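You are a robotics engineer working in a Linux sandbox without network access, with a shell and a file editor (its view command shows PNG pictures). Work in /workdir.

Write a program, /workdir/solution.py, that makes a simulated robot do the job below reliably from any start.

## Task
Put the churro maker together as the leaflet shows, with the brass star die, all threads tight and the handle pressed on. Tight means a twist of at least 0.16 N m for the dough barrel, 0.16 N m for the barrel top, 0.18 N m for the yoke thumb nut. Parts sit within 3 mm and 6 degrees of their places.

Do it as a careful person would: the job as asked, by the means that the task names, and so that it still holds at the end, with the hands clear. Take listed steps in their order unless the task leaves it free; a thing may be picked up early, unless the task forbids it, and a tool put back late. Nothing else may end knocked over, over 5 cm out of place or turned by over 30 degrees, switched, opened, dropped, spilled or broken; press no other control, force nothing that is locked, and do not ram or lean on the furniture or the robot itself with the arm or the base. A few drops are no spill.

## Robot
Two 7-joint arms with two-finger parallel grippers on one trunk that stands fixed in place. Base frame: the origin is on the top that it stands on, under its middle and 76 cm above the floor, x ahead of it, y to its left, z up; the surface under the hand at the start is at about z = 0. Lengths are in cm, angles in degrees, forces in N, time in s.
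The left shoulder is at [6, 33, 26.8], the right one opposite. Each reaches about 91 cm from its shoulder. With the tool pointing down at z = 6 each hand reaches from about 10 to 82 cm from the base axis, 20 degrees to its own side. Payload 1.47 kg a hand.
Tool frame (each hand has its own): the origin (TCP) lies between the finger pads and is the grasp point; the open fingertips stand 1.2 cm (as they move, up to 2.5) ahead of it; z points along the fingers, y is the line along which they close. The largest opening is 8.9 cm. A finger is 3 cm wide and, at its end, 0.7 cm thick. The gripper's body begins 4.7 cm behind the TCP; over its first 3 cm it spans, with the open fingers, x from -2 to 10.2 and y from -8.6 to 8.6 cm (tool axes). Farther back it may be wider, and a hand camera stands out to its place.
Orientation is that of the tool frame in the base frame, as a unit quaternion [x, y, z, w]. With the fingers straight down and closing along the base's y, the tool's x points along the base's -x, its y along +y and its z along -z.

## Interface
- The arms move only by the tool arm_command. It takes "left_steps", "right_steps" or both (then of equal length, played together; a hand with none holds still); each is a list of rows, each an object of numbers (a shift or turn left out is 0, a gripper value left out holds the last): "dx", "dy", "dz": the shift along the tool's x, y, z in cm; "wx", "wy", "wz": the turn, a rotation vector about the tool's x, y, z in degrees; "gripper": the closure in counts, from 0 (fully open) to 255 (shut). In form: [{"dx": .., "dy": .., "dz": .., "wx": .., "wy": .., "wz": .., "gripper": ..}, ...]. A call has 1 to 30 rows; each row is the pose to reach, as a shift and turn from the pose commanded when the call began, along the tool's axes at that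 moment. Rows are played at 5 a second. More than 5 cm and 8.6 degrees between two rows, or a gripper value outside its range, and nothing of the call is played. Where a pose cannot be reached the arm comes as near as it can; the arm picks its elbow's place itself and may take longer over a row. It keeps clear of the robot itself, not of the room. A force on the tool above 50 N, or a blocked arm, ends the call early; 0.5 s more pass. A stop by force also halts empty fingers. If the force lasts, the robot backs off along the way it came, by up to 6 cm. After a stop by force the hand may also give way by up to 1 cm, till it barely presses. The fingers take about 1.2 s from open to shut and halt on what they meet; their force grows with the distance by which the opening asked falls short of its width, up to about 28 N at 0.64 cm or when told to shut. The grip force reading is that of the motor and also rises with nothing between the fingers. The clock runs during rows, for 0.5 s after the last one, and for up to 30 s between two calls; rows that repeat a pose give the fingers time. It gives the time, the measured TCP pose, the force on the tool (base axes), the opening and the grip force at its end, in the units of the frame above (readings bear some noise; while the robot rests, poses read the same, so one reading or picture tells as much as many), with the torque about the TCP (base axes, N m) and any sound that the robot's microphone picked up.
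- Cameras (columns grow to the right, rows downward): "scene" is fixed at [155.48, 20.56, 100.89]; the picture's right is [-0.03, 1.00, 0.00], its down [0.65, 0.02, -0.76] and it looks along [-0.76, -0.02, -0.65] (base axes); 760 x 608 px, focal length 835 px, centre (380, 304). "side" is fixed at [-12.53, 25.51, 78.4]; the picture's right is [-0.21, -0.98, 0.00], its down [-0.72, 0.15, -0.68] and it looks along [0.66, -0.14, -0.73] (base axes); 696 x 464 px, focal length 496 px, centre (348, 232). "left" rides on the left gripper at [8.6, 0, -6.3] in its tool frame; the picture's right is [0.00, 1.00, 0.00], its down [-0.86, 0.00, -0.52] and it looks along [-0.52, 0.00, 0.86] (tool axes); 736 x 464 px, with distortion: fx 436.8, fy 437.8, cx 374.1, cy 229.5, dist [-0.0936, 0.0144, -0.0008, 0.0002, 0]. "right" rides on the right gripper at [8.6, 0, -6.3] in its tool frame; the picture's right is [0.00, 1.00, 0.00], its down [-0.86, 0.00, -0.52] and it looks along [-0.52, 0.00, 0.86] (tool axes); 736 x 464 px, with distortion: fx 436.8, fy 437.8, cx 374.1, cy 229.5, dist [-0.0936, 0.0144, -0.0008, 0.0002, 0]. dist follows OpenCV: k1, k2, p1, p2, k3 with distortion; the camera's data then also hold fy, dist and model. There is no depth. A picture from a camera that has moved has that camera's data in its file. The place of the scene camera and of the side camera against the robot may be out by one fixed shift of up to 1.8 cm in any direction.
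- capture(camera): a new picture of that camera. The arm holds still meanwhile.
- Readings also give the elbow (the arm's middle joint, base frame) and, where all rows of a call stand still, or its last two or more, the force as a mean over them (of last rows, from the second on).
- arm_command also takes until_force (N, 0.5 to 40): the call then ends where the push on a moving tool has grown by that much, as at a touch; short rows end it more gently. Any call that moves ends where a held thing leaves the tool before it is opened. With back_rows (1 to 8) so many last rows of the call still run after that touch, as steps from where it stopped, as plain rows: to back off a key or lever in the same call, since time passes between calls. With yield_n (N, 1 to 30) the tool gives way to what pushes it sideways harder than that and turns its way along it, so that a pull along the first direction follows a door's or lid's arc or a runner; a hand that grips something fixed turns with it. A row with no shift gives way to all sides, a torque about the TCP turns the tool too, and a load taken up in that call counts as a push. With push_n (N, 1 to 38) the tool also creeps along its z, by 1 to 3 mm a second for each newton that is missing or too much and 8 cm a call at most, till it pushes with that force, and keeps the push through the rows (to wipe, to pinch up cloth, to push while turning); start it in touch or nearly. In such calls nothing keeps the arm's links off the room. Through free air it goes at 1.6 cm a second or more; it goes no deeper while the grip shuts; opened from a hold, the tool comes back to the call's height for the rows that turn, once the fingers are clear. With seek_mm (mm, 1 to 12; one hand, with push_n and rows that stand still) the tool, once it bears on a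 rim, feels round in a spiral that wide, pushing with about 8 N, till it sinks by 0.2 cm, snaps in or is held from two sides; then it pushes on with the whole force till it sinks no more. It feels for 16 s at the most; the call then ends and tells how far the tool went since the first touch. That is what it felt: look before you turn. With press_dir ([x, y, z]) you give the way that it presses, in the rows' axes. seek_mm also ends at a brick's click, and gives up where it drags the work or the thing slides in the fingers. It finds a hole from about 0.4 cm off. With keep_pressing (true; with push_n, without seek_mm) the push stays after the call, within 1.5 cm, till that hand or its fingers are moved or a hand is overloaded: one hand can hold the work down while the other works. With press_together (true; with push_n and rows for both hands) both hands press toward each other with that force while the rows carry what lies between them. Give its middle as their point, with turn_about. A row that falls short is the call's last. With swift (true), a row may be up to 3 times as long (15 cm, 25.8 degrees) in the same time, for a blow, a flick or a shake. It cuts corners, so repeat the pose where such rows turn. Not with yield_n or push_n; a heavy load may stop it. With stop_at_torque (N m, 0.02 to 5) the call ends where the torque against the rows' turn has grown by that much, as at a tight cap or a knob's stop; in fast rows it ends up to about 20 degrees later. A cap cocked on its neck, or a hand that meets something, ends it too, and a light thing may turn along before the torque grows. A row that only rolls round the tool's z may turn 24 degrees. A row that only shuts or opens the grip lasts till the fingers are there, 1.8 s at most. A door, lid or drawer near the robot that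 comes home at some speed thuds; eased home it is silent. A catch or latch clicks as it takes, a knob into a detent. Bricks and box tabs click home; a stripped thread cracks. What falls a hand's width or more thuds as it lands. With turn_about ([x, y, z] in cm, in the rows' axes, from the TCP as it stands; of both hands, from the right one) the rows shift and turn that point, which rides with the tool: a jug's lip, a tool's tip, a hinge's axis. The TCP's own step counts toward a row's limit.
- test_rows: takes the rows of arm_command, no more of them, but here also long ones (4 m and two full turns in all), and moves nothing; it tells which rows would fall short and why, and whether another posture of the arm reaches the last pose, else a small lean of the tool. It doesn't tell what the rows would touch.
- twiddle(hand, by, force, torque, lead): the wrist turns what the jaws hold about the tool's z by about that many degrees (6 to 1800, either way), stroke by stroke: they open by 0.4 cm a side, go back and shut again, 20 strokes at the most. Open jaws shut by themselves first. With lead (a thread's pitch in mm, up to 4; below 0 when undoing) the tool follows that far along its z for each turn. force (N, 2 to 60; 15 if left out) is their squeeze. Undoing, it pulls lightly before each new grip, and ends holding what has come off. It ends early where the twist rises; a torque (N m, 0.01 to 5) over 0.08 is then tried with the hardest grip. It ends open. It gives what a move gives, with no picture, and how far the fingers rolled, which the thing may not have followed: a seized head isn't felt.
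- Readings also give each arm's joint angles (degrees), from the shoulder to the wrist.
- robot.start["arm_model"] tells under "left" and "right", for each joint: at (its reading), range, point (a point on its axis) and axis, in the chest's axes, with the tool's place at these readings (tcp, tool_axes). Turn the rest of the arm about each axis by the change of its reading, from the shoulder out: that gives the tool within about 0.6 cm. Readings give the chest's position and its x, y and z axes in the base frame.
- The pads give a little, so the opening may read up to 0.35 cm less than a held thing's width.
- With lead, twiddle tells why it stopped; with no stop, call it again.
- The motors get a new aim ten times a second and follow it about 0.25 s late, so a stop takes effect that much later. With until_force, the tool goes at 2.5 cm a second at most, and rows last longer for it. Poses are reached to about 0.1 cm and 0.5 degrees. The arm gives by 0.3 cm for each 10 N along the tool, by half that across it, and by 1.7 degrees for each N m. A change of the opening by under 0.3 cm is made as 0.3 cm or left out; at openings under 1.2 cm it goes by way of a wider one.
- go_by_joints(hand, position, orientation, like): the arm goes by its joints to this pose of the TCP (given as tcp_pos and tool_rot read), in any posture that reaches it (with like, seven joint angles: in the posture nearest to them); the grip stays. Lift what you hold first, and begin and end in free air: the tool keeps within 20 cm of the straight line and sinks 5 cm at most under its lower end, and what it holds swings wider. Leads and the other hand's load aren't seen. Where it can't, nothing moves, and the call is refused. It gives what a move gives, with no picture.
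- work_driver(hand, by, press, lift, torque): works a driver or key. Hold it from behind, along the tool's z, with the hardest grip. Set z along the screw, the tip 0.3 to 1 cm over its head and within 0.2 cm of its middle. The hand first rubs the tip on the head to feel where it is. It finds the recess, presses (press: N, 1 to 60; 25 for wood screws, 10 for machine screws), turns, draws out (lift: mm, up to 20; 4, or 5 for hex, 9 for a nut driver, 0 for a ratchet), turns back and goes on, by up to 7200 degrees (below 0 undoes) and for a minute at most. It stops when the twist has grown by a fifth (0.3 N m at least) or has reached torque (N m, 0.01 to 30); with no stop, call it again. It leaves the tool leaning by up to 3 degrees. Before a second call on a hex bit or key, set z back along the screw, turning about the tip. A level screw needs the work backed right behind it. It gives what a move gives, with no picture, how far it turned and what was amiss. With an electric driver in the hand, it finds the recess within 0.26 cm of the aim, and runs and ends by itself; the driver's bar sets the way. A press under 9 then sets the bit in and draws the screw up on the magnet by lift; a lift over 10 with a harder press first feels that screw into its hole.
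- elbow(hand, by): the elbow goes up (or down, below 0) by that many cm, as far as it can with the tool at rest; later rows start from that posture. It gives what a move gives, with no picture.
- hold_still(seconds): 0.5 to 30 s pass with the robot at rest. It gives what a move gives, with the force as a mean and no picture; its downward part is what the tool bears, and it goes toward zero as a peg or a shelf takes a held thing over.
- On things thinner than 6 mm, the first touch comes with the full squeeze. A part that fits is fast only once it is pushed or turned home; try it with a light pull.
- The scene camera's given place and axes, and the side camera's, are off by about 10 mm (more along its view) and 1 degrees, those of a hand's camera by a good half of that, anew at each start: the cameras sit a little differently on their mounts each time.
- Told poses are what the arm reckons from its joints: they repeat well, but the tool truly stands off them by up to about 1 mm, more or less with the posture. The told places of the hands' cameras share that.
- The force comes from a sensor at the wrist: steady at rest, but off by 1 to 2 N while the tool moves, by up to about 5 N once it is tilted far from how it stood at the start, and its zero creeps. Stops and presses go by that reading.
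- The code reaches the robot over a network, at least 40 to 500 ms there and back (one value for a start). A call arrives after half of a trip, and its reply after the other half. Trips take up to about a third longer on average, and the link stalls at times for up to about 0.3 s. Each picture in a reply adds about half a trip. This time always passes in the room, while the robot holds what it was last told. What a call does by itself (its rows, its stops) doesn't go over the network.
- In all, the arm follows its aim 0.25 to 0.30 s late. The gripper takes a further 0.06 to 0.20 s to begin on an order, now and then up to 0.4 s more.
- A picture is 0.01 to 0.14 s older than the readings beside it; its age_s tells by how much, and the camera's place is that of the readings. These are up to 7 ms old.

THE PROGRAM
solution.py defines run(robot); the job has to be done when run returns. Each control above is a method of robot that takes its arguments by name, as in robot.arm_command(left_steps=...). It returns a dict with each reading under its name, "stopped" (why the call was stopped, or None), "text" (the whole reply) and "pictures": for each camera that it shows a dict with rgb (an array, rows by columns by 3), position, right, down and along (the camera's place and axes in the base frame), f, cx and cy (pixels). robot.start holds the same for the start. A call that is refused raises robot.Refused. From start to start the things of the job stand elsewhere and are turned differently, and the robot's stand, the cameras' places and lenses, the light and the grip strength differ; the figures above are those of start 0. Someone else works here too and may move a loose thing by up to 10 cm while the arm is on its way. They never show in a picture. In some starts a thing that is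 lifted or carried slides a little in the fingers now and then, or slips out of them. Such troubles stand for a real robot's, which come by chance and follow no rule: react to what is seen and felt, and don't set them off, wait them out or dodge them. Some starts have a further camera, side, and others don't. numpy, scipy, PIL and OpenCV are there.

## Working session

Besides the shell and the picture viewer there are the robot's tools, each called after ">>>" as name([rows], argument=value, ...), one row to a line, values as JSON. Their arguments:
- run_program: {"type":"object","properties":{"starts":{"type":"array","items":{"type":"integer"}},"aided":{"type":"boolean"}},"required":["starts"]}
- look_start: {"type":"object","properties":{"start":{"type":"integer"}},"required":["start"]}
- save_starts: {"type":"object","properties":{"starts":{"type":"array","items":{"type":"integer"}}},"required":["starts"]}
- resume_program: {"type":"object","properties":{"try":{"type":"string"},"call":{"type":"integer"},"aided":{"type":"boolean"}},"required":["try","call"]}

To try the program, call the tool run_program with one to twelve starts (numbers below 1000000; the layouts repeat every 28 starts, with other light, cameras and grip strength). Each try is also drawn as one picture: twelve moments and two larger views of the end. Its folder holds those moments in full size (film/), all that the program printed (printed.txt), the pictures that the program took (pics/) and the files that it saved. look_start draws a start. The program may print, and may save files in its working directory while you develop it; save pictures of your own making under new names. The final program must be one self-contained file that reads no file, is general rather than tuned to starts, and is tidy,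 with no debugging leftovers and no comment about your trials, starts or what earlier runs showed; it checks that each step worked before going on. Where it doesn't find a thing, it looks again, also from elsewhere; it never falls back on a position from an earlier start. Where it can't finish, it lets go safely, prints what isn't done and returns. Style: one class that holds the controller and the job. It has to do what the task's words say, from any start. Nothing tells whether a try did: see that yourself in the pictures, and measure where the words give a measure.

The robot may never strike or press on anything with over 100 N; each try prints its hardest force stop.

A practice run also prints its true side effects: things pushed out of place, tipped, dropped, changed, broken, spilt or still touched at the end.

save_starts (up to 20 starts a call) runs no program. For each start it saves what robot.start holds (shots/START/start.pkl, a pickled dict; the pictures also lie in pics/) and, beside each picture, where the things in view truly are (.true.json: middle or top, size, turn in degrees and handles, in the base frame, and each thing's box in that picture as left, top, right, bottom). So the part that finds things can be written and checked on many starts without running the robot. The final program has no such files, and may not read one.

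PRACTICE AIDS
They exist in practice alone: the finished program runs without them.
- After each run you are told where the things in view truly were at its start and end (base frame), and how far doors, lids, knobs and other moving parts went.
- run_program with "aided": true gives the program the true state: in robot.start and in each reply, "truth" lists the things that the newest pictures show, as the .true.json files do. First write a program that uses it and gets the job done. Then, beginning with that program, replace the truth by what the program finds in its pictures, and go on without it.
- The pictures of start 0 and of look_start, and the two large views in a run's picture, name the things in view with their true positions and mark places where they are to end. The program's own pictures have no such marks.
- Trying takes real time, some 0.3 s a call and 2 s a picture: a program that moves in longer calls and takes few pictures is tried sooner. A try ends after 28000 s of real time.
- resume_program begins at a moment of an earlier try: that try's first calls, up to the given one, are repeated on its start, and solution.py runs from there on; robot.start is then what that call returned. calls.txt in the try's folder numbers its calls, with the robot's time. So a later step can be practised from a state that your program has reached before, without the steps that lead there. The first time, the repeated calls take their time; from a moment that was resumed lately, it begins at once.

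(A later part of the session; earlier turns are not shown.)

```bash
cd /workdir && cat src/d_vision.py src/e_find.py
```

```text
# ---------------------------------------------------------------- seeing

DIRECTIONS = 8
SURE, LIKELY = 0.48, 0.33    # scores of a fit


def make_view(picture, mount=None, fingers=()):
    """A picture ready for use; mount is the shared correction to a hand camera's told place."""
    told = np.eye(4)
    told[:3] = np.c_[picture["right"], picture["down"], picture["along"], picture["position"]]
    image = cv2.GaussianBlur(np.asarray(picture["rgb"], np.float32), (0, 0), 0.7)
    dist = picture.get("dist")
    return Record(image=image, size=np.array(image.shape[1::-1]), told=told, fingers=list(fingers), maps={},
                  mount=np.eye(4) if mount is None else mount,
                  focal=np.array([picture["f"], picture.get("fy") or picture["f"]]),
                  middle=np.array([picture["cx"], picture["cy"]]), dist=np.zeros(5) if dist is None else dist)


def eye_of(view):
    return view.told @ view.mount


def project(view, points):
    """Pixels of points in the base frame; those far outside the picture land far outside, too."""
    eye = eye_of(view)
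    local = (points - eye[:3, 3]) @ eye[:3, :3]
    x, y = np.clip(local[..., :2] / np.maximum(local[..., 2:], 1e-3), -1.4, 1.4).T
    k1, k2, p1, p2, k3 = view.dist
    r2 = x * x + y * y
    gain = 1 + r2 * (k1 + r2 * (k2 + r2 * k3)) + 2 * (p1 * y + p2 * x)
    return np.array([x * gain + p2 * r2, y * gain + p1 * r2]).T * view.focal + view.middle


def in_picture(view, pixels, border=4):
    return ((pixels > border) & (pixels < view.size - 1 - border)).all(-1)


def hidden(eye, points, screens):
    """Which points lie behind any of the (solid, pose) pairs."""
    behind = np.zeros(len(points), bool)
    rays, lengths = unit(points - eye), norm(points - eye)
    for solid, pose in screens:
        offset = apply(pose, solid.centre) - eye
        near = ~behind & ((rays @ offset) ** 2 > offset @ offset - solid.radius ** 2)
        if near.any():
            reach, _ = cast(solid, (eye - pose[:3, 3]) @ pose[:3, :3], rays[near] @ pose[:3, :3], 0.02)
            behind[near] = reach < lengths[near]
    return behind


def sees(view, points, screens=()):
    shown = in_picture(view, project(view, points))
    shown[shown] = ~hidden(eye_of(view)[:3, 3], points[shown], view.fingers + list(screens))
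    return shown


def colour_maps(view):
    """For each of the models' colours, how well each pixel matches it (0 to 255)."""
    if "colours" not in view.maps:
        hue, sat, value = cv2.split(cv2.cvtColor(cv2.blur(view.image, (3, 3)) / 255, cv2.COLOR_RGB2HSV))
        hue = wrap(hue)
        view.maps["colours"] = (255 * np.array([
            ramp(abs(hue + 150), 45, 25) * ramp(sat, 0.05, 0.2) * ramp(value, 0.05, 0.15),
            ramp(abs(hue), 15, 9) * ramp(sat, 0.4, 0.6) * ramp(value, 0.2, 0.35),
            ramp(hue + 45 * sat, 62, 70) * ramp(hue, 100, 70) * ramp(sat, 0.2, 0.35),
            ramp(sat, 0.42, 0.28) * ramp(value, 0.35, 0.6),
            ramp(sat, 0.52, 0.25) * ramp(value, 0.1, 0.3),
            ramp(abs(hue - 23), 8, 4) * ramp(sat + 0.45 * value, 0.8, 0.93),
            ramp(abs(hue - 35), 11, 7) * ramp(sat, 0.25, 0.4) * ramp(value, 0.3, 0.5),
            ramp(value, 0.5, 0.2)])).astype(np.uint8)
    return view.maps["colours"]


def search_maps(view, level):
    """Edge strength by direction, then the colour maps, all shrunk by the factor level."""
    if "edges" not in view.maps:
        gx, gy = (cv2.Sobel(view.image, -1, *order, scale=1 / 8) for order in ((1, 0), (0, 1)))
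        xx, yy, xy = (cv2.blur(np.einsum("ijk,ijk->ij", a, b), (3, 3)) for a, b in ((gx, gx), (gy, gy), (gx, gy)))
        size = np.hypot(xx - yy, 2 * xy) + 1e-6
        strength = np.sqrt(size)
        strength = np.maximum(strength - 0.8 * cv2.blur(strength, (7, 7)), 0) / (view.image.max(2) + 40)
        strength = 255 * strength / (strength + 0.015)
        view.maps["edges"] = np.array([
            strength * np.maximum(((xx - yy) * np.cos(a) + 2 * xy * np.sin(a)) / size, 0) ** 2
            for a in np.arange(DIRECTIONS, dtype=np.float32) * 2 * np.pi / DIRECTIONS]).astype(np.uint8)
    if level not in view.maps:
        spread = np.ones((level | 1, level | 1), np.uint8)
        layers = [cv2.dilate(m, spread) for m in view.maps["edges"]] + list(colour_maps(view))
        view.maps[level] = np.array([cv2.blur(m, spread.shape)[::level, ::level] for m in layers])
    return view.maps[level]


def trace(solid, pose, view, screens=(), most=400):
    """The solid's edges as the view shows them: points, pixels and the directions across them."""
    eye = eye_of(view)[:3, 3]
    local = (eye - pose[:3, 3]) @ pose[:3, :3]
    x, radius, z = solid.walls.T
    bearing = np.arctan2(local[1], local[0] - x)
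    half = np.arccos(np.minimum(radius / (np.hypot(local[0] - x, local[1]) + 1e-9), 1))
    edges = np.vstack([solid.edges] + [
        np.array([x + radius * np.cos(a), radius * np.sin(a), z, 0 * z, 0 * z, 1 + 0 * z]).T[half > 0]
        for a in (bearing - half, bearing + half)])
    edges = edges[~hidden(local, edges[:, :3], [(solid, np.eye(4))])]
    edges = edges[::len(edges) // most + 1]
    points, along = apply(pose, edges[:, :3]), edges[:, 3:] @ pose[:3, :3].T
    pixels = project(view, points)
    shown = in_picture(view, pixels) & ~hidden(eye, points, view.fingers + list(screens))
    points, along, pixels = points[shown], along[shown], pixels[shown]
    tangent = unit(project(view, points + 0.01 * along) - pixels)
    across = np.cross(unit(points - eye), along)
    return Record(points=points, pixels=pixels, normal=tangent[:, ::-1] * [-1, 1], across=unit(across),
                  weight=norm(across), share=shown.sum() / max(len(shown), 1))


def flanks(solid, pose, view, edges, by):
    """Pixels to both sides of the edges, the model's colour there, and whether they lie on it."""
    eye = eye_of(view)[:3, 3]
    sides = np.array([-by, by])[:, None, None]
    rays = unit(unit(edges.points - eye) + sides / view.focal[0] * edges.across).reshape(-1, 3)
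    reach, colour = cast(solid, (eye - pose[:3, 3]) @ pose[:3, :3], rays @ pose[:3, :3])
    on, colour = np.isfinite(reach).reshape(2, -1), colour.reshape(2, -1)
    return edges.pixels + sides * edges.normal, np.where(on, colour, colour[::-1]), on


def nearest_edges(view, edges, reach):
    """How many pixels across each model edge the picture has one, and how clear that is."""
    steps = np.arange(-reach - 1, reach + 1.01, 0.5)
    line = edges.pixels[:, None] + steps[:, None] * edges.normal[:, None]
    aside = 1.5 * edges.normal[:, None, ::-1] * [1, -1]
    strips = [cv2.remap(view.image, (line + k * aside).astype(np.float32), None, cv2.INTER_LINEAR,
                        borderMode=cv2.BORDER_REPLICATE) for k in (-1, 0, 1)]
    mean = sum(strips) / 3
    rise = norm(mean[:, 2:] - mean[:, :-2])
    before, peak, after = rise[:, :-2], rise[:, 1:-1], rise[:, 2:]
    askew = norm(strips[2] - strips[0])[:, 2:-2] / 3
    contrast = np.maximum(peak - 1.5 * askew, 0) / (mean[:, 2:-2].max(2) + 40)
    clear = (peak > before) * (peak >= after) * contrast ** 2 / (contrast ** 2 + 0.03 ** 2)
    liking = clear * contrast ** 0.25 * np.exp(-(steps[2:-2] / reach) ** 2)
    best = np.arange(len(line)), liking.argmax(1)
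    bend = np.minimum(before[best] - 2 * peak[best] + after[best], -1e-6)
    return steps[2:-2][best[1]] + np.clip((before[best] - after[best]) / bend / 4, -0.5, 0.5), clear[best]


def edge_equations(solid, pose, view, reach, screens=()):
    """Weighted equations that draw the model's edges onto the picture's.

    The columns are: shift and turn of the solid about its centre (base axes), shift and turn of the
    camera (its own axes), and the miss.
    """
    edges = trace(solid, pose, view, screens, 150 if reach > 2 else 400)
    if len(edges.points) < 8:
        return np.zeros((0, 13))
    miss, clear = nearest_edges(view, edges, reach)
    gain = ((project(view, edges.points + 0.01 * edges.across) - edges.pixels) * edges.normal).sum(1) / 0.01
    rate, eye = edges.across * gain[:, None], eye_of(view)
    weight = np.sqrt(edges.weight * clear / (1 + (miss / max(0.6, reach / 3)) ** 2)) / max(1.5, reach)
    return weight[:, None] * np.c_[
        rate, np.radians(np.cross(edges.points - apply(pose, solid.centre), rate)),
        -rate @ eye[:3, :3], -np.radians(np.cross(edges.points - eye[:3, 3], rate)) @ eye[:3, :3], miss]


def refine(solid, pose, views, slack, reaches=(8, 5, 3, 2, 2), screens=(), mount=None):
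    """Fits a pose to the views' edges, and with it a camera's mount if one is given.

    slack tells how far the pose may stray: three shifts and three turns.
    """
    prior = pose
    hold = np.diag(1 / np.r_[slack, np.full(6, 1e-4 if mount is None else 0.5)])
    for reach in reaches:
        centre = apply(pose, solid.centre)
        strayed = np.r_[centre - apply(prior, solid.centre), turn_of(pose @ inverse(prior)),
                        np.zeros(6) if mount is None else np.r_[mount[:3, 3], turn_of(mount)]]
        rows = [np.c_[hold, -hold @ strayed]]
        for view in views:
            rows.append(edge_equations(solid, pose, view, reach, screens))
            rows[-1][:, 6:12] *= view.mount is mount
        rows = np.vstack(rows)
        change = np.linalg.solve(rows[:, :12].T @ rows[:, :12], rows[:, :12].T @ rows[:, 12])
        pose = shift(centre + change[:3]) @ turn(change[3:6]) @ shift(-centre) @ pose
        if mount is not None:
            mount[:] = mount @ shift(change[6:9]) @ turn(change[9:])
    return pose


def agreement(solid, pose, view, screens=(), blur=1.0):
    """How much of the solid the view shows, and how well its edges and its colours agree there."""
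    edges = trace(solid, pose, view, screens, 200)
    if len(edges.points) < 8:
        return 0.0, 0.0, 0.0
    miss, clear = nearest_edges(view, edges, 2 * blur)
    pixels, colour, on = flanks(solid, pose, view, edges, 2.5)
    column, row = np.rint(pixels).astype(int).transpose(2, 0, 1)
    match = colour_maps(view)[colour, row, column] / 255
    rim = on[0] != on[1]
    shape = np.average(clear * np.exp(-0.5 * (miss / blur) ** 2), weights=edges.weight * (1 + 2 * rim) + 1e-9)
    tint = (match * on).sum() / max(on.sum(), 1) - 0.5 * (match * ~on * rim).sum() / max(rim.sum(), 1)
    return edges.share ** 2, shape, tint


def score(solid, pose, views, screens=(), blur=1.0, doubt=0.5):
    """How sure it is, from 0 to 1, that the views show the solid in this pose."""
    share, shape, tint = np.array([agreement(solid, pose, view, screens, blur) for view in views]).reshape(-1, 3).T
    evidence = share.sum() + doubt
    return share @ shape / evidence * (0.3 + 0.7 * ramp(share @ tint / evidence, 0, 0.25))


def scan(solid, pose, view, reach):
    """Slides the solid level by up to reach cm: the best match, and the pose that gives it."""
    centre = apply(pose, solid.centre)
    pixel, *beside = project(view, centre + np.array([0 * X, X, Y]))
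    slope = (np.array(beside) - pixel).T
    scale = np.linalg.norm(slope, 2)
    level = int(np.clip(round(scale * max(0.12, solid.radius / 25)), 1, 8))
    edges = trace(solid, pose, view, most=90)
    if edges.share < 0.3:
        return 0.0, pose
    pixels, colour, on = flanks(solid, pose, view, edges, 1.5 + level)
    rim = on[0] != on[1]
    direction = np.rint(heading(edges.normal) * DIRECTIONS / 180).astype(int) % DIRECTIONS
    shape = edges.weight * (1 + 2 * rim)
    tint = on / max(on.sum(), 1) - 0.7 * ~on * rim / max(rim.sum(), 1)
    weights = np.r_[0.7 * shape / shape.sum(), 0.3 * tint.ravel()].astype(np.float32)
    layers = np.r_[direction, DIRECTIONS + colour.ravel()][weights != 0]
    cells = np.rint(np.vstack([edges.pixels, *pixels]) / level).astype(int)[weights != 0]
    span = int(reach * scale / level) + 1
    maps = search_maps(view, level)
    low, high = cells.min(0) - span, cells.max(0) + span + 1
    before, after = np.maximum(-low, 0), np.maximum(high - maps.shape[:0:-1], 0)
    patch = np.pad(maps[:, low[1] + before[1]:high[1], low[0] + before[0]:high[0]],
                   [(0, 0), (before[1], after[1]), (before[0], after[0])], constant_values=40)
    column, row = (cells - cells.min(0)).T
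    windows = sliding_window_view(patch, (2 * span + 1,) * 2, axis=(1, 2))[layers, row, column]
    match = np.einsum("i,ijk->jk", weights[weights != 0], windows) / 255
    offset = (np.array(np.unravel_index(match.argmax(), match.shape))[::-1] - span) * level
    return match.max(), shift(np.r_[np.linalg.lstsq(slope, offset)[0], 0]) @ pose


def likely_places(kind, views, middle, span):
    """Where, within span of middle, the views best show a patch of the kind's colour and size."""
    step = kind.size / 4
    ticks = np.arange(-span - 2 * kind.size, span + 2 * kind.size, step)
    grid = np.stack(np.meshgrid(middle[0] + ticks, middle[1] + ticks, kind.floors[0]), -1)[:, :, 0]
    grid[..., 2] += np.mean([apply(rest_pose(kind.solid, rest, 0 * Z), kind.spot)[2] for rest in kind.usual])
    total, seen = np.zeros(grid.shape[:2], np.float32), np.full(grid.shape[:2], 1.0, np.float32)
    for view in views:
        shown = sees(view, grid.reshape(-1, 3)).reshape(seen.shape)
        total += shown * cv2.remap(colour_maps(view)[kind.colour], project(view, grid).astype(np.float32), None,
                                   cv2.INTER_LINEAR)
        seen += shown
    patch = cv2.GaussianBlur(total / seen, (0, 0), 2.6) - 0.9 * cv2.GaussianBlur(total / seen, (0, 0), 6)
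    peaks = (patch == cv2.dilate(patch, np.ones((7, 7)))) & (patch > 3) & (norm((grid - middle)[..., :2]) < span)
    return grid[peaks][np.argsort(-patch[peaks])]


def rest_pose(solid, rest, ground):
    """The pose, turned by rest, in which the solid lies on the point ground with its centre above it."""
    centre = apply(rest, solid.centre)
    return shift(ground - [centre[0], centre[1], apply(rest, solid.cloud)[:, 2].min()]) @ rest


def best_views(views, point, radius, count, screens=()):
    """The views that show the surroundings of a point whole, large and from above."""
    around = point + radius * np.array([0 * X, X, -X, Y, -Y])
    worth = []
    for view in views:
        sight = eye_of(view)[:3, 3] - point
        shown = sees(view, around).mean() ** 2 * sees(view, around[:1], screens)[0]
        worth.append(shown * (1 + unit(sight)[2]) * view.focal[0] / norm(sight))
    return [views[i] for i in np.argsort(worth)[::-1][:count] if worth[i] > 0.3 * max(worth)]


def fit_at(kind, views, place, turns, blur):
    """The pose, from among the turns, that best explains the views around a place."""
    solid, guesses, fits = kind.solid, [], []
    for view, rest in product(views[:2 if len(turns) < 45 else 1], turns):
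        pose = rest_pose(solid, rest, kind.floors[0] * Z)
        pose = shift((place - apply(pose, kind.spot)) * FLAT) @ pose
        guesses.append(scan(solid, pose, view, 2 + 0.8 * kind.size) + (view,))
    guesses.sort(key=lambda guess: -guess[0])
    tilts = [tuple(guess[1][2, :3].round(2)) for guess in guesses]
    for i, (_, pose, view) in enumerate(guesses):
        if i < 3 or tilts[i] not in tilts[:i]:
            pose = refine(solid, pose, [view], kind.slack, (5, 3))
            sight = eye_of(view)[:3, 3] - apply(pose, solid.centre)
            lowest = apply(pose, solid.cloud)[:, 2].min()
            pose = max((shift(sight / sight[2] * (floor - lowest)) @ pose for floor in kind.floors),
                       key=lambda slid: score(solid, slid, views, blur=2.5))
            fits.append(refine(solid, pose, views, kind.slack, (8, 5, 3)))
    return max(fits, key=lambda fit: score(solid, fit, views, blur=1.5 * blur))


def overlaps(solid, pose, others):
    balls = load_balls(solid, pose)
    return clearance(balls[None, :, :3], 0.0, others)[0] < -0.6


def search(kind, views, middle, span, screens=(), turns=None, tries=20, wanted=1, blur=1.0):
    """Poses in which the views may show a thing of this kind, with their scores, the best first."""
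    solid, found = kind.solid, []
    for place in likely_places(kind, views, middle, span):
        taken = [(solid, pose) for sureness, pose in found if sureness > SURE]
        if len(taken) >= wanted or not tries:
            break
        chosen = best_views(views, place, solid.radius, 4, screens)
        if not chosen or clearance(place[None, None], 0.0, taken)[0] < 0.3 * kind.size:
            continue
        tries -= 1
        pose = fit_at(kind, chosen, place, turns or kind.usual, blur)
        centre = apply(pose, solid.centre)
        chosen = best_views(views, centre, solid.radius, 6)
        pose = refine(solid, pose, chosen, kind.slack, (5, 3, 2, 2), screens)
        sureness = score(solid, pose, chosen, screens, blur) * (0.5 if overlaps(solid, pose, screens) else 1)
        apart = [norm(apply(other, solid.centre) - centre) > kind.size for _, other in found]
        if all(far or sureness > fit[0] for far, fit in zip(apart, found)):
            found = [fit for far, fit in zip(apart, found) if far] + [(sureness, pose)]
    return sorted(found, key=lambda fit: -fit[0])


def best_fit(solid, guesses, views, screens=()):
    """The score and pose of the best fit from (pose, slack) guesses; the first one is favoured."""
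    poses = [refine(solid, pose, views, slack, (10, 6, 4, 3, 2, 2), screens) for pose, slack in guesses]
    scores = np.array([score(solid, pose, views, screens, 1.5, 0.05) for pose in poses])
    best = np.argmax(scores + 0.03 * (np.arange(len(poses)) == 0))
    return scores[best], poses[best]


def fit_mount(mount, views, poses):
    """Sets a camera's mount so that the stand's poses, each from one view alone, become one."""
    points = STAND.cloud[::20]
    seen = np.array([project(view, apply(pose, points)) for view, pose in zip(views, poses)])

    def placed(values):
        mount[:] = shift(values[:3]) @ turn(values[3:6])
        return shift([*values[6:8], 0]) @ turn(values[8] * Z)

    def misses(values):
        places = apply(placed(values), points)
        return np.r_[2 * values[:6], np.ravel([project(view, places) for view in views] - seen)]

    first = np.r_[np.zeros(6), poses[0][:2, 3], heading(poses[0][:, 0])]
    return refine(STAND, placed(least_squares(misses, first, loss="soft_l1").x), views, LEVEL, mount=mount)
```

```bash
cd /workdir && cat src/f_motion.py src/g_survey.py
```

```text
# ---------------------------------------------------------------- the controller and the job

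HANDS = ("left", "right")
PARKED = {"left": 35, "right": -60}    # where an idle arm faces
TABLE = make_solid(boxes=[box((-200, 200), (-200, 200), (-50, 0), DARK)], step=50)
POLE = make_solid([tube(0, 5.5, 0, 8, DARK), tube(0, 2.5, 8, 100, DARK, -1)],
                  [box((-12, 8), (-4, 4), (8, 13), DARK)], step=5)
ARM_FOOT = make_solid([tube(0, 6.5, 0, 1.5, WHITE), tube(0, 5.0, 1.5, 19, WHITE)], step=5)
IDLE_ARM = make_solid([tube(0, 10, 19, 40, WHITE)], [box((-18, 42), (-9, 9), (38, 85), WHITE)], step=10)
UNSEEN_HEIGHT = 26.0    # nothing on the table stands taller than the leaflet
LIFT = 2.5
ATTEMPTS = 14
# Where to feel for a seat, as shifts between the fingers (x) and across them (y), where it is less sure.
PROBES = np.array(sorted(disc(0 * Z, 0.2, 0.06), key=lambda probe: norm(probe * [1.7, 1, 0]))[:17])


class ChurroAssembler:
    def __init__(self, robot):
        self.robot = robot
        self.state = robot.start
        chest = np.array(robot.start["chest position"])
        self.arms = {hand: make_arm(robot.start["arm_model"][hand], chest) for hand in HANDS}
        self.mounts = {}
        self.hand = "left"
        self.things = []
        self.fixtures = [(POLE, np.eye(4))] + [(ARM_FOOT, shift(arm.point[0] * FLAT)) for arm in self.arms.values()]
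        self.stand = None
        self.held = None
        self.way_back = None
        self.sounds = []
        self.unseen_height = UNSEEN_HEIGHT

    # ------------------------------------------------------------ readings and plain moves

    @property
    def other_hand(self):
        return HANDS[self.hand == HANDS[0]]

    @property
    def arm(self):
        return self.arms[self.hand]

    @property
    def tool(self):
        pose = shift(self.reading("tcp_pos"))
        pose[:3, :3] = Rotation.from_quat(self.reading("tool_rot")).as_matrix()
        return pose

    def reading(self, name):
        return np.array(self.state[f"{self.hand}_{name}"], float)

    def command(self, control, **arguments):
        """Calls a control and tells why it stopped early, if it did."""
        self.state = getattr(self.robot, control)(**arguments)
        stopped = self.state["stopped"] or ""
        self.sounds += [line for line in self.state["text"].splitlines() if "heard" in line]
        if self.held and ("left the tool" in stopped or self.reading("opening") < self.held.grip.width - 0.65):
            thing = self.held.thing
            thing.pose, thing.lost, self.held = self.tool @ self.held.pose, True, None
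            raise RuntimeError(f"the {thing.kind.name} slipped out of the fingers")
        return stopped

    def play(self, rows, **options):
        return self.command("arm_command", **{f"{self.hand}_steps": rows}, **options)

    def glide(self, target, step=2.0, opening=None, **options):
        """Moves the tool along a straight line, step cm to the row."""
        while True:
            change = inverse(self.tool) @ target
            values = np.r_[change[:3, 3], turn_of(change)]
            count = int(max(norm(values[:3]) / step, norm(values[3:]) / 7)) + 1
            rows = [make_row(values * (i + 1) / count, opening) for i in range(count)]
            stopped = self.play(rows[:30], **options)
            if stopped or count <= 30:
                return stopped

    def set_opening(self, opening):
        self.play([make_row(opening=opening)])

    def look(self):
        """A view from the working hand's camera, once that has come to rest."""
        expected = (self.tool @ CAMERA)[:3, 3]
        for _ in range(3):
            picture = self.robot.capture(camera=self.hand)["pictures"][self.hand]
            if norm(picture["position"] - expected) < 0.3:
                break
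            self.command("hold_still", seconds=0.5)
            expected = np.array(picture["position"])
        fingers = [(finger_solid(self.reading("opening")), self.tool)]
        if self.held:
            fingers.append((self.held.thing.kind.solid, self.tool @ self.held.pose))
        return make_view(picture, self.mounts.get(self.hand), fingers)

    # ------------------------------------------------------------ ways that keep clear

    def obstacles(self, without=None):
        parked = shift(self.arms[self.other_hand].point[0] * FLAT) @ turn(PARKED[self.other_hand] * Z)
        return [(TABLE, shift(self.unseen_height * Z)), (IDLE_ARM, parked)] + self.solids(without)

    def solids(self, without=None):
        """The things that rest somewhere known, as (solid, pose) pairs."""
        return self.fixtures + [(thing.kind.hull, thing.pose) for thing in self.things
                                if not (thing is without or thing.lost or self.held and thing is self.held.thing)]

    def gaps(self, joints):
        """The room left around the arm, its hand and what that holds, in each of these postures."""
        riders = [gripper_balls(round(float(self.reading("opening")), 1))]
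        if self.held:
            riders.append(load_balls(self.held.thing.kind.solid, self.held.pose))
        return clearance(*body_balls(self.arm, joints, riders), self.obstacles())

    def ease_of(self, tools, room):
        """Postures for tool poses, and a cost for each that is endless where it can't be taken."""
        joints, usable = solve(self.arm, tools)
        usable[usable] = self.gaps(joints[usable]) > room
        return joints, np.where(usable, awkwardness(joints), np.inf)

    def raised(self, tool, heights):
        """Postures above a tool pose, drawn in toward the shoulder or out from it where they must be."""
        inward = unit((self.arm.point[0] - tool[:3, 3]) * FLAT)
        draws = (0, 2, -2, 5, -5, 9, -9, 14)
        poses = [shift(max(z - tool[2, 3], 0) * Z + draw * inward) @ tool for z, draw in product(heights, draws)]
        joints, reached = solve(self.arm, np.array(poses))
        return [each[ok][0] if ok.any() else None
                for each, ok in zip(joints.reshape(len(heights), -1, 7), reached.reshape(len(heights), -1))]

    def way_to(self, goal):
        """The lowest chain of postures to goal that keeps clear of everything."""
        start = self.reading("joint angles")
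        ends = forward(self.arm, np.array([start, goal]))[0]
        end_gaps = self.gaps(np.array([start, goal]))
        heights = np.arange(ends[:, 2, 3].min() + 3, 46, 3.5)
        ways = [[goal]]
        for up, down in zip(self.raised(ends[0], heights), self.raised(ends[1], heights)):
            ways += [[up, goal], [down, goal], [up, down, goal]]
        best, most = None, -np.inf
        for way in (w for w in ways if all(posture is not None for posture in w)):
            joints = np.vstack([np.linspace(a, b, int((abs(b - a) / JOINT_STEP).max()) + 2)
                                for a, b in zip([start] + way, way)])
            places = forward(self.arm, joints)[0][:, None, :3, 3]
            wanted = np.minimum((end_gaps - 0.1 + 0.15 * norm(places - ends[:, :3, 3])).min(1), 1.8)
            spare = (self.gaps(joints) - wanted).min()
            if spare >= 0:
                return way
            if spare > most:
                best, most = way, spare
        if most < -1.0:
            raise RuntimeError("there is no clear way")
        return best

    def swing(self, goal, splits=2):
        start = self.reading("joint angles")
        if abs(goal - start).max() < 0.5:
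            return
        tool = forward(self.arm, goal[None])[0][0]
        try:
            stopped = self.command("go_by_joints", hand=self.hand, position=tool[:3, 3].tolist(), like=goal.tolist(),
                                   orientation=Rotation.from_matrix(tool[:3, :3]).as_quat().tolist())
        except self.robot.Refused:
            if not splits:
                raise RuntimeError("the arm refused a move") from None
            self.swing((start + goal) / 2, splits - 1)
            return self.swing(goal, splits - 1)
        if stopped:
            raise RuntimeError(f"a move was stopped: {stopped}")

    def travel(self, target):
        joints, reached = solve(self.arm, target[None])
        if not reached[0]:
            raise RuntimeError("a pose is out of reach")
        for posture in self.way_to(joints[0]):
            self.swing(posture)

    def effort(self, joints):
        """A cost for the way to each posture."""
        return (abs(joints - self.reading("joint angles")) / JOINT_STEP).max(1) / 60

    def park(self):
        """Takes the working hand up and aside."""
        facing = turn(PARKED[self.hand] * Z)
        roll = turn(np.clip(self.reading("joint angles")[6], -140, 140) * self.arm.axis[0, 2] * Z)
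        self.travel(shift(self.arm.point[0] * FLAT) @ facing @ shift([30, 0, 40]) @ POINT_DOWN @ roll)

    def use_hand(self, hand):
        if hand != self.hand:
            self.park()
            self.hand = hand
        if hand not in self.mounts:
            self.calibrate_closely(self.calibrate())


    # ------------------------------------------------------------ finding the things

    def add_thing(self, name, pose, lost=False):
        self.things.append(Record(kind=KINDS[name], pose=pose, lost=lost, fitted=False, fast=False, misses=[]))
        return self.things[-1]

    def named(self, name):
        return [thing for thing in self.things if thing.kind.name == name]

    def circle(self, point, away):
        """Views of a point from about that far away, with the hand rolled to three sides."""
        facing = shift(point) @ turn(heading(point - self.arm.point[0]) * Z)
        rolls = np.array([-115, 0, 115]) * (1 if self.reading("joint angles")[6] * self.arm.axis[0, 2] < 0 else -1)
        choices = np.array(list(product((0, 4, 9, 16, 24), (0, 15, 30, 45, -15, -30), (0, -30, 30))))
        views = []
        for roll in rolls:
            tools = np.array([facing @ turn(-lean * Y) @ shift((away + more) * Z) @ POINT_DOWN @ turn((roll + off) * Z)
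                              for more, lean, off in choices])
            costs = self.ease_of(tools, 1.5)[1] + abs(choices) @ [0.06, 0.02, 0.005]
            if np.isfinite(costs).any():
                self.travel(tools[costs.argmin()])
                views.append(self.look())
        return views

    def scout(self, points, most):
        """Looks at points on the table from above till each has been seen from two places."""
        middle = points.mean(0)
        offsets = np.linspace(-0.7, 0.7, 5) * max(norm(points - middle).max(), 16)
        tools = np.array([shift([middle[0] + x, middle[1] + y, 32]) @ turn(a * Z) @ turn(-lean * Y) @ POINT_DOWN
                          for x, y, a, lean in product(offsets, offsets, range(0, 360, 40), (10, 28))])
        joints, costs = self.ease_of(tools, 2)
        eyes = (tools @ CAMERA)[:, :3, 3]
        x, y, depth = apply(inverse(tools @ CAMERA), points).transpose(2, 0, 1)
        steep = unit(eyes[:, None] - points)[..., 2]
        worth = (abs(x) < 0.75 * depth) * (y > -0.46 * depth) * (y < 0.22 * depth) * ramp(steep, 0.5, 0.85)
        views, wanted = [], np.full(len(points), 2.0)
        while np.isfinite(costs).any() and len(views) < most and (len(views) < 3 or wanted.mean() > 0.25):
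            gain = np.minimum(worth, wanted) @ (1 + wanted)
            best = np.argmax(gain / (gain.max() + 1) - 0.2 * (costs + self.effort(joints)))
            self.travel(tools[best])
            views.append(self.look())
            wanted = np.maximum(wanted - worth[best], 0)
            costs[norm(eyes - eyes[best]) < 9] = np.inf
        return views

    def calibrate(self):
        """Finds how the hand's camera truly sits, by rolling it about the line of sight to the stand."""
        mount = self.mounts[self.hand] = np.eye(4)
        for away in (30, 36):
            views, poses = [], []
            for view in self.circle(self.stand.pose[:3, 3], away):
                found = search(self.stand.kind, [view], self.stand.pose[:3, 3], 14, tries=2, blur=1.5)
                if found and found[0][0] > 0.2:
                    views.append(view)
                    poses.append(found[0][1])
            if len(views) > 1:
                self.move(self.stand, fit_mount(mount, views, poses))
            if len(views) > 2 and score(STAND, self.stand.pose, views, self.solids(self.stand)) > LIKELY:
                return views
        del self.mounts[self.hand]
        raise RuntimeError("the stand isn't found")

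    def calibrate_closely(self, views, away=14):
        """Adds nearer views of the stand, which tell a shift of the camera from a turn."""
        views += self.circle(self.stand.pose[:3, 3], away)
        self.move(self.stand, refine(STAND, self.stand.pose, views, LEVEL, (12, 8, 5, 3, 2, 2, 2),
                                     self.solids(self.stand), self.mounts[self.hand]))

    def find_stand(self, overviews):
        """Goes to see each place where the fixed cameras may show the stand, and corrects their places."""
        self.stand = self.add_thing("stand", np.eye(4))
        fits = [(*fit, view) for view in overviews
                for fit in search(self.stand.kind, [view], 45 * X, 70, tries=5, blur=1.5)]
        for _, self.stand.pose, _ in sorted(fits, key=lambda fit: -fit[0]):
            with suppress(RuntimeError):
                views = self.calibrate()
                for _, pose, view in fits:
                    if norm((self.stand.pose - pose)[:3, 3]) < self.stand.kind.size:
                        view.told = shift((self.stand.pose - pose)[:3, 3]) @ view.told
                return views
        raise RuntimeError("the stand isn't found")

    def find_leaflet(self, overviews, views):
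        fits = []
        for group in [[view] for view in overviews] + [views]:
            for sureness, pose in search(KINDS["leaflet"], group, self.stand.pose[:3, 3], 75, tries=6, blur=2)[:1]:
                pose = refine(LEAFLET, pose, views, LEVEL, (25, 18, 12, 8, 5, 3, 3, 2))
                fits.append((sureness + score(LEAFLET, pose, views, doubt=0.1), pose))
        sureness, pose = max(fits, key=lambda fit: fit[0], default=(0, None))
        if sureness > LIKELY:
            self.add_thing("leaflet", pose)
            self.unseen_height = BOARD_TOP + PLUNGER.height

    def find_holders(self, views):
        for board, (solid, place, covers), *signs in product(self.named("board"), HOLDERS, (-1, 1), (-1, 1)):
            pose = board.pose @ shift([*np.multiply(place, signs), BOARD_TOP])
            covered = any(norm((thing.pose - pose)[:2, 3]) < 0.8 for thing in self.things if thing.kind.name in covers)
            chosen = best_views(views, pose[:3, 3], solid.radius, 4)
            if covered or best_fit(solid, [(pose, [0.1, 0.1, 0.03, 0.1, 0.1, 0.1])], chosen, self.solids())[0] > SURE:
                self.fixtures.append((solid, pose))

    def survey(self):
        """Finds the stand, the leaflet, the boards and all parts."""
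        for self.hand in HANDS:
            self.glide(shift(max(36 - self.tool[2, 3], 0) * Z) @ self.tool, 3.0)
        for self.hand in HANDS[::-1]:
            self.park()
        overviews = [make_view(self.robot.capture(camera=camera)["pictures"][camera])
                     for camera in self.robot.start["pictures"] if camera not in HANDS]
        views = self.find_stand(overviews)
        middle = self.stand.pose[:3, 3]
        views += self.scout(disc(middle, 42, 6), 3)
        self.find_leaflet(overviews, views)
        for _, pose in search(KINDS["board"], views + overviews, middle, 50, tries=6, wanted=2, blur=1.5)[:2]:
            around = np.array(list(product(np.linspace(-16, 16, 7), np.linspace(-23, 23, 9), [1])))
            views += self.scout(apply(pose, around), 4)
        self.calibrate_closely(views, 21)
        for sureness, pose in search(KINDS["board"], views, middle, 50, tries=6, wanted=2)[:2]:
            if sureness > LIKELY:
                self.add_thing("board", pose)
        for name in list(KINDS)[3:]:
            count = max(sum(step.name == name for step in STEPS), 1)
            found = search(KINDS[name], views, middle, 58, self.solids(), wanted=count)
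            for sureness, pose in (found + [(0, self.stand.pose)] * count)[:count]:
                self.add_thing(name, pose, lost=sureness < 0.25)
        self.find_holders(views)
        self.unseen_height = 0.0
        for thing in self.things:
            if thing.lost:
                self.seek(thing, 60)
        self.calibrate_closely(views[:3] + views[-3:])

    def move(self, thing, pose):
        """Notes a thing's new pose; the stand takes along what is on it."""
        riders = [other for other in self.things if thing is self.stand and self.is_on_stand(other)]
        change = pose @ inverse(thing.pose)
        for rider in riders:
            rider.pose = change @ rider.pose
        thing.pose, thing.lost = pose, False

    def is_on_stand(self, thing):
        return (abs(inverse(self.stand.pose) @ thing.pose)[:2, 3] < [9, 6.5]).all() and not thing.lost

    def refit_stand(self, views):
        """Corrects the stand's pose by the views, if they show it about where it was."""
        sureness, pose = best_fit(STAND, [(self.stand.pose, [0.3, 0.3, 0.01, 0.03, 0.03, 2])], views,
                                  self.solids(self.stand))
        if sureness > LIKELY:
            self.move(self.stand, shift(pose[:3, 3] * FLAT) @ turn(heading(pose[:, 0]) * Z))
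        return sureness > LIKELY

    def search_near(self, thing, views, span, tries):
        kind = thing.kind
        found = search(kind, views, apply(thing.pose, kind.spot), span, self.solids(thing),
                       kind.usual + kind.unusual, tries)
        return found[0] if found else (0, thing.pose)

    def seek(self, thing, span):
        """Looks for a lost thing within span of where it was last."""
        self.unseen_height = 2 * thing.kind.solid.radius
        try:
            self.glide(shift(max(self.unseen_height + 4 - self.tool[2, 3], 0) * Z) @ self.tool)
            views = self.scout(disc(thing.pose[:3, 3], span, span / 6), span // 5)
        finally:
            self.unseen_height = 0.0
        sureness, pose = self.search_near(thing, views, span, span // 2)
        if sureness > 0.25:
            self.move(thing, pose)

    def inspect(self, thing):
        """Measures a thing's pose from close by, and tells whether it is there."""
        solid = thing.kind.solid
        centre = apply(thing.pose, solid.centre)
        top = apply(thing.pose, solid.cloud)[:, 2].max()
        views = self.circle(centre * FLAT + max(top - 3, centre[2]) * Z, 9 + min(solid.radius, 5))
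        if self.is_on_stand(thing):
            self.refit_stand(views)
        screens = self.solids(thing)
        guesses = [(pose, thing.kind.slack) for pose in (thing.pose, self.search_near(thing, views, 11, 3)[1])]
        sureness, pose = best_fit(solid, guesses, views, screens)
        if tilt_of(pose) < 10:
            guesses = [(levelled(pose, solid.centre), [1, 1, 0.3, 0.01, 0.01, 5]), (pose, thing.kind.slack)]
            sureness, pose = best_fit(solid, guesses, views, screens)
        thing.lost = sureness < LIKELY
        if not thing.lost:
            self.move(thing, pose)
            self.check_neighbours(thing, views)
        return not thing.lost

    def check_neighbours(self, thing, views):
        """Follows loose things close by that no longer lie where they were."""
        for other in self.things:
            near = norm((other.pose - thing.pose)[:2, 3]) < 22
            if near and other is not thing and other.kind.slack is LOOSE and not other.fitted:
                if best_fit(other.kind.solid, [(other.pose, LEVEL)], views, self.solids(other))[0] < LIKELY:
                    sureness, pose = self.search_near(other, views, 11, 1)
                    if sureness > 0.4:
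                        self.move(other, pose)

    def locate(self, thing):
        """Finds a thing's exact pose, searching ever more widely if it isn't where it was."""
        if not self.held:
            self.set_opening(FULL_OPENING)
        spans = [16, 35, 60]
        while thing.lost or not self.inspect(thing):
            if not spans:
                raise LookupError(f"the {thing.kind.name} isn't found")
            self.seek(thing, spans.pop(0))
```

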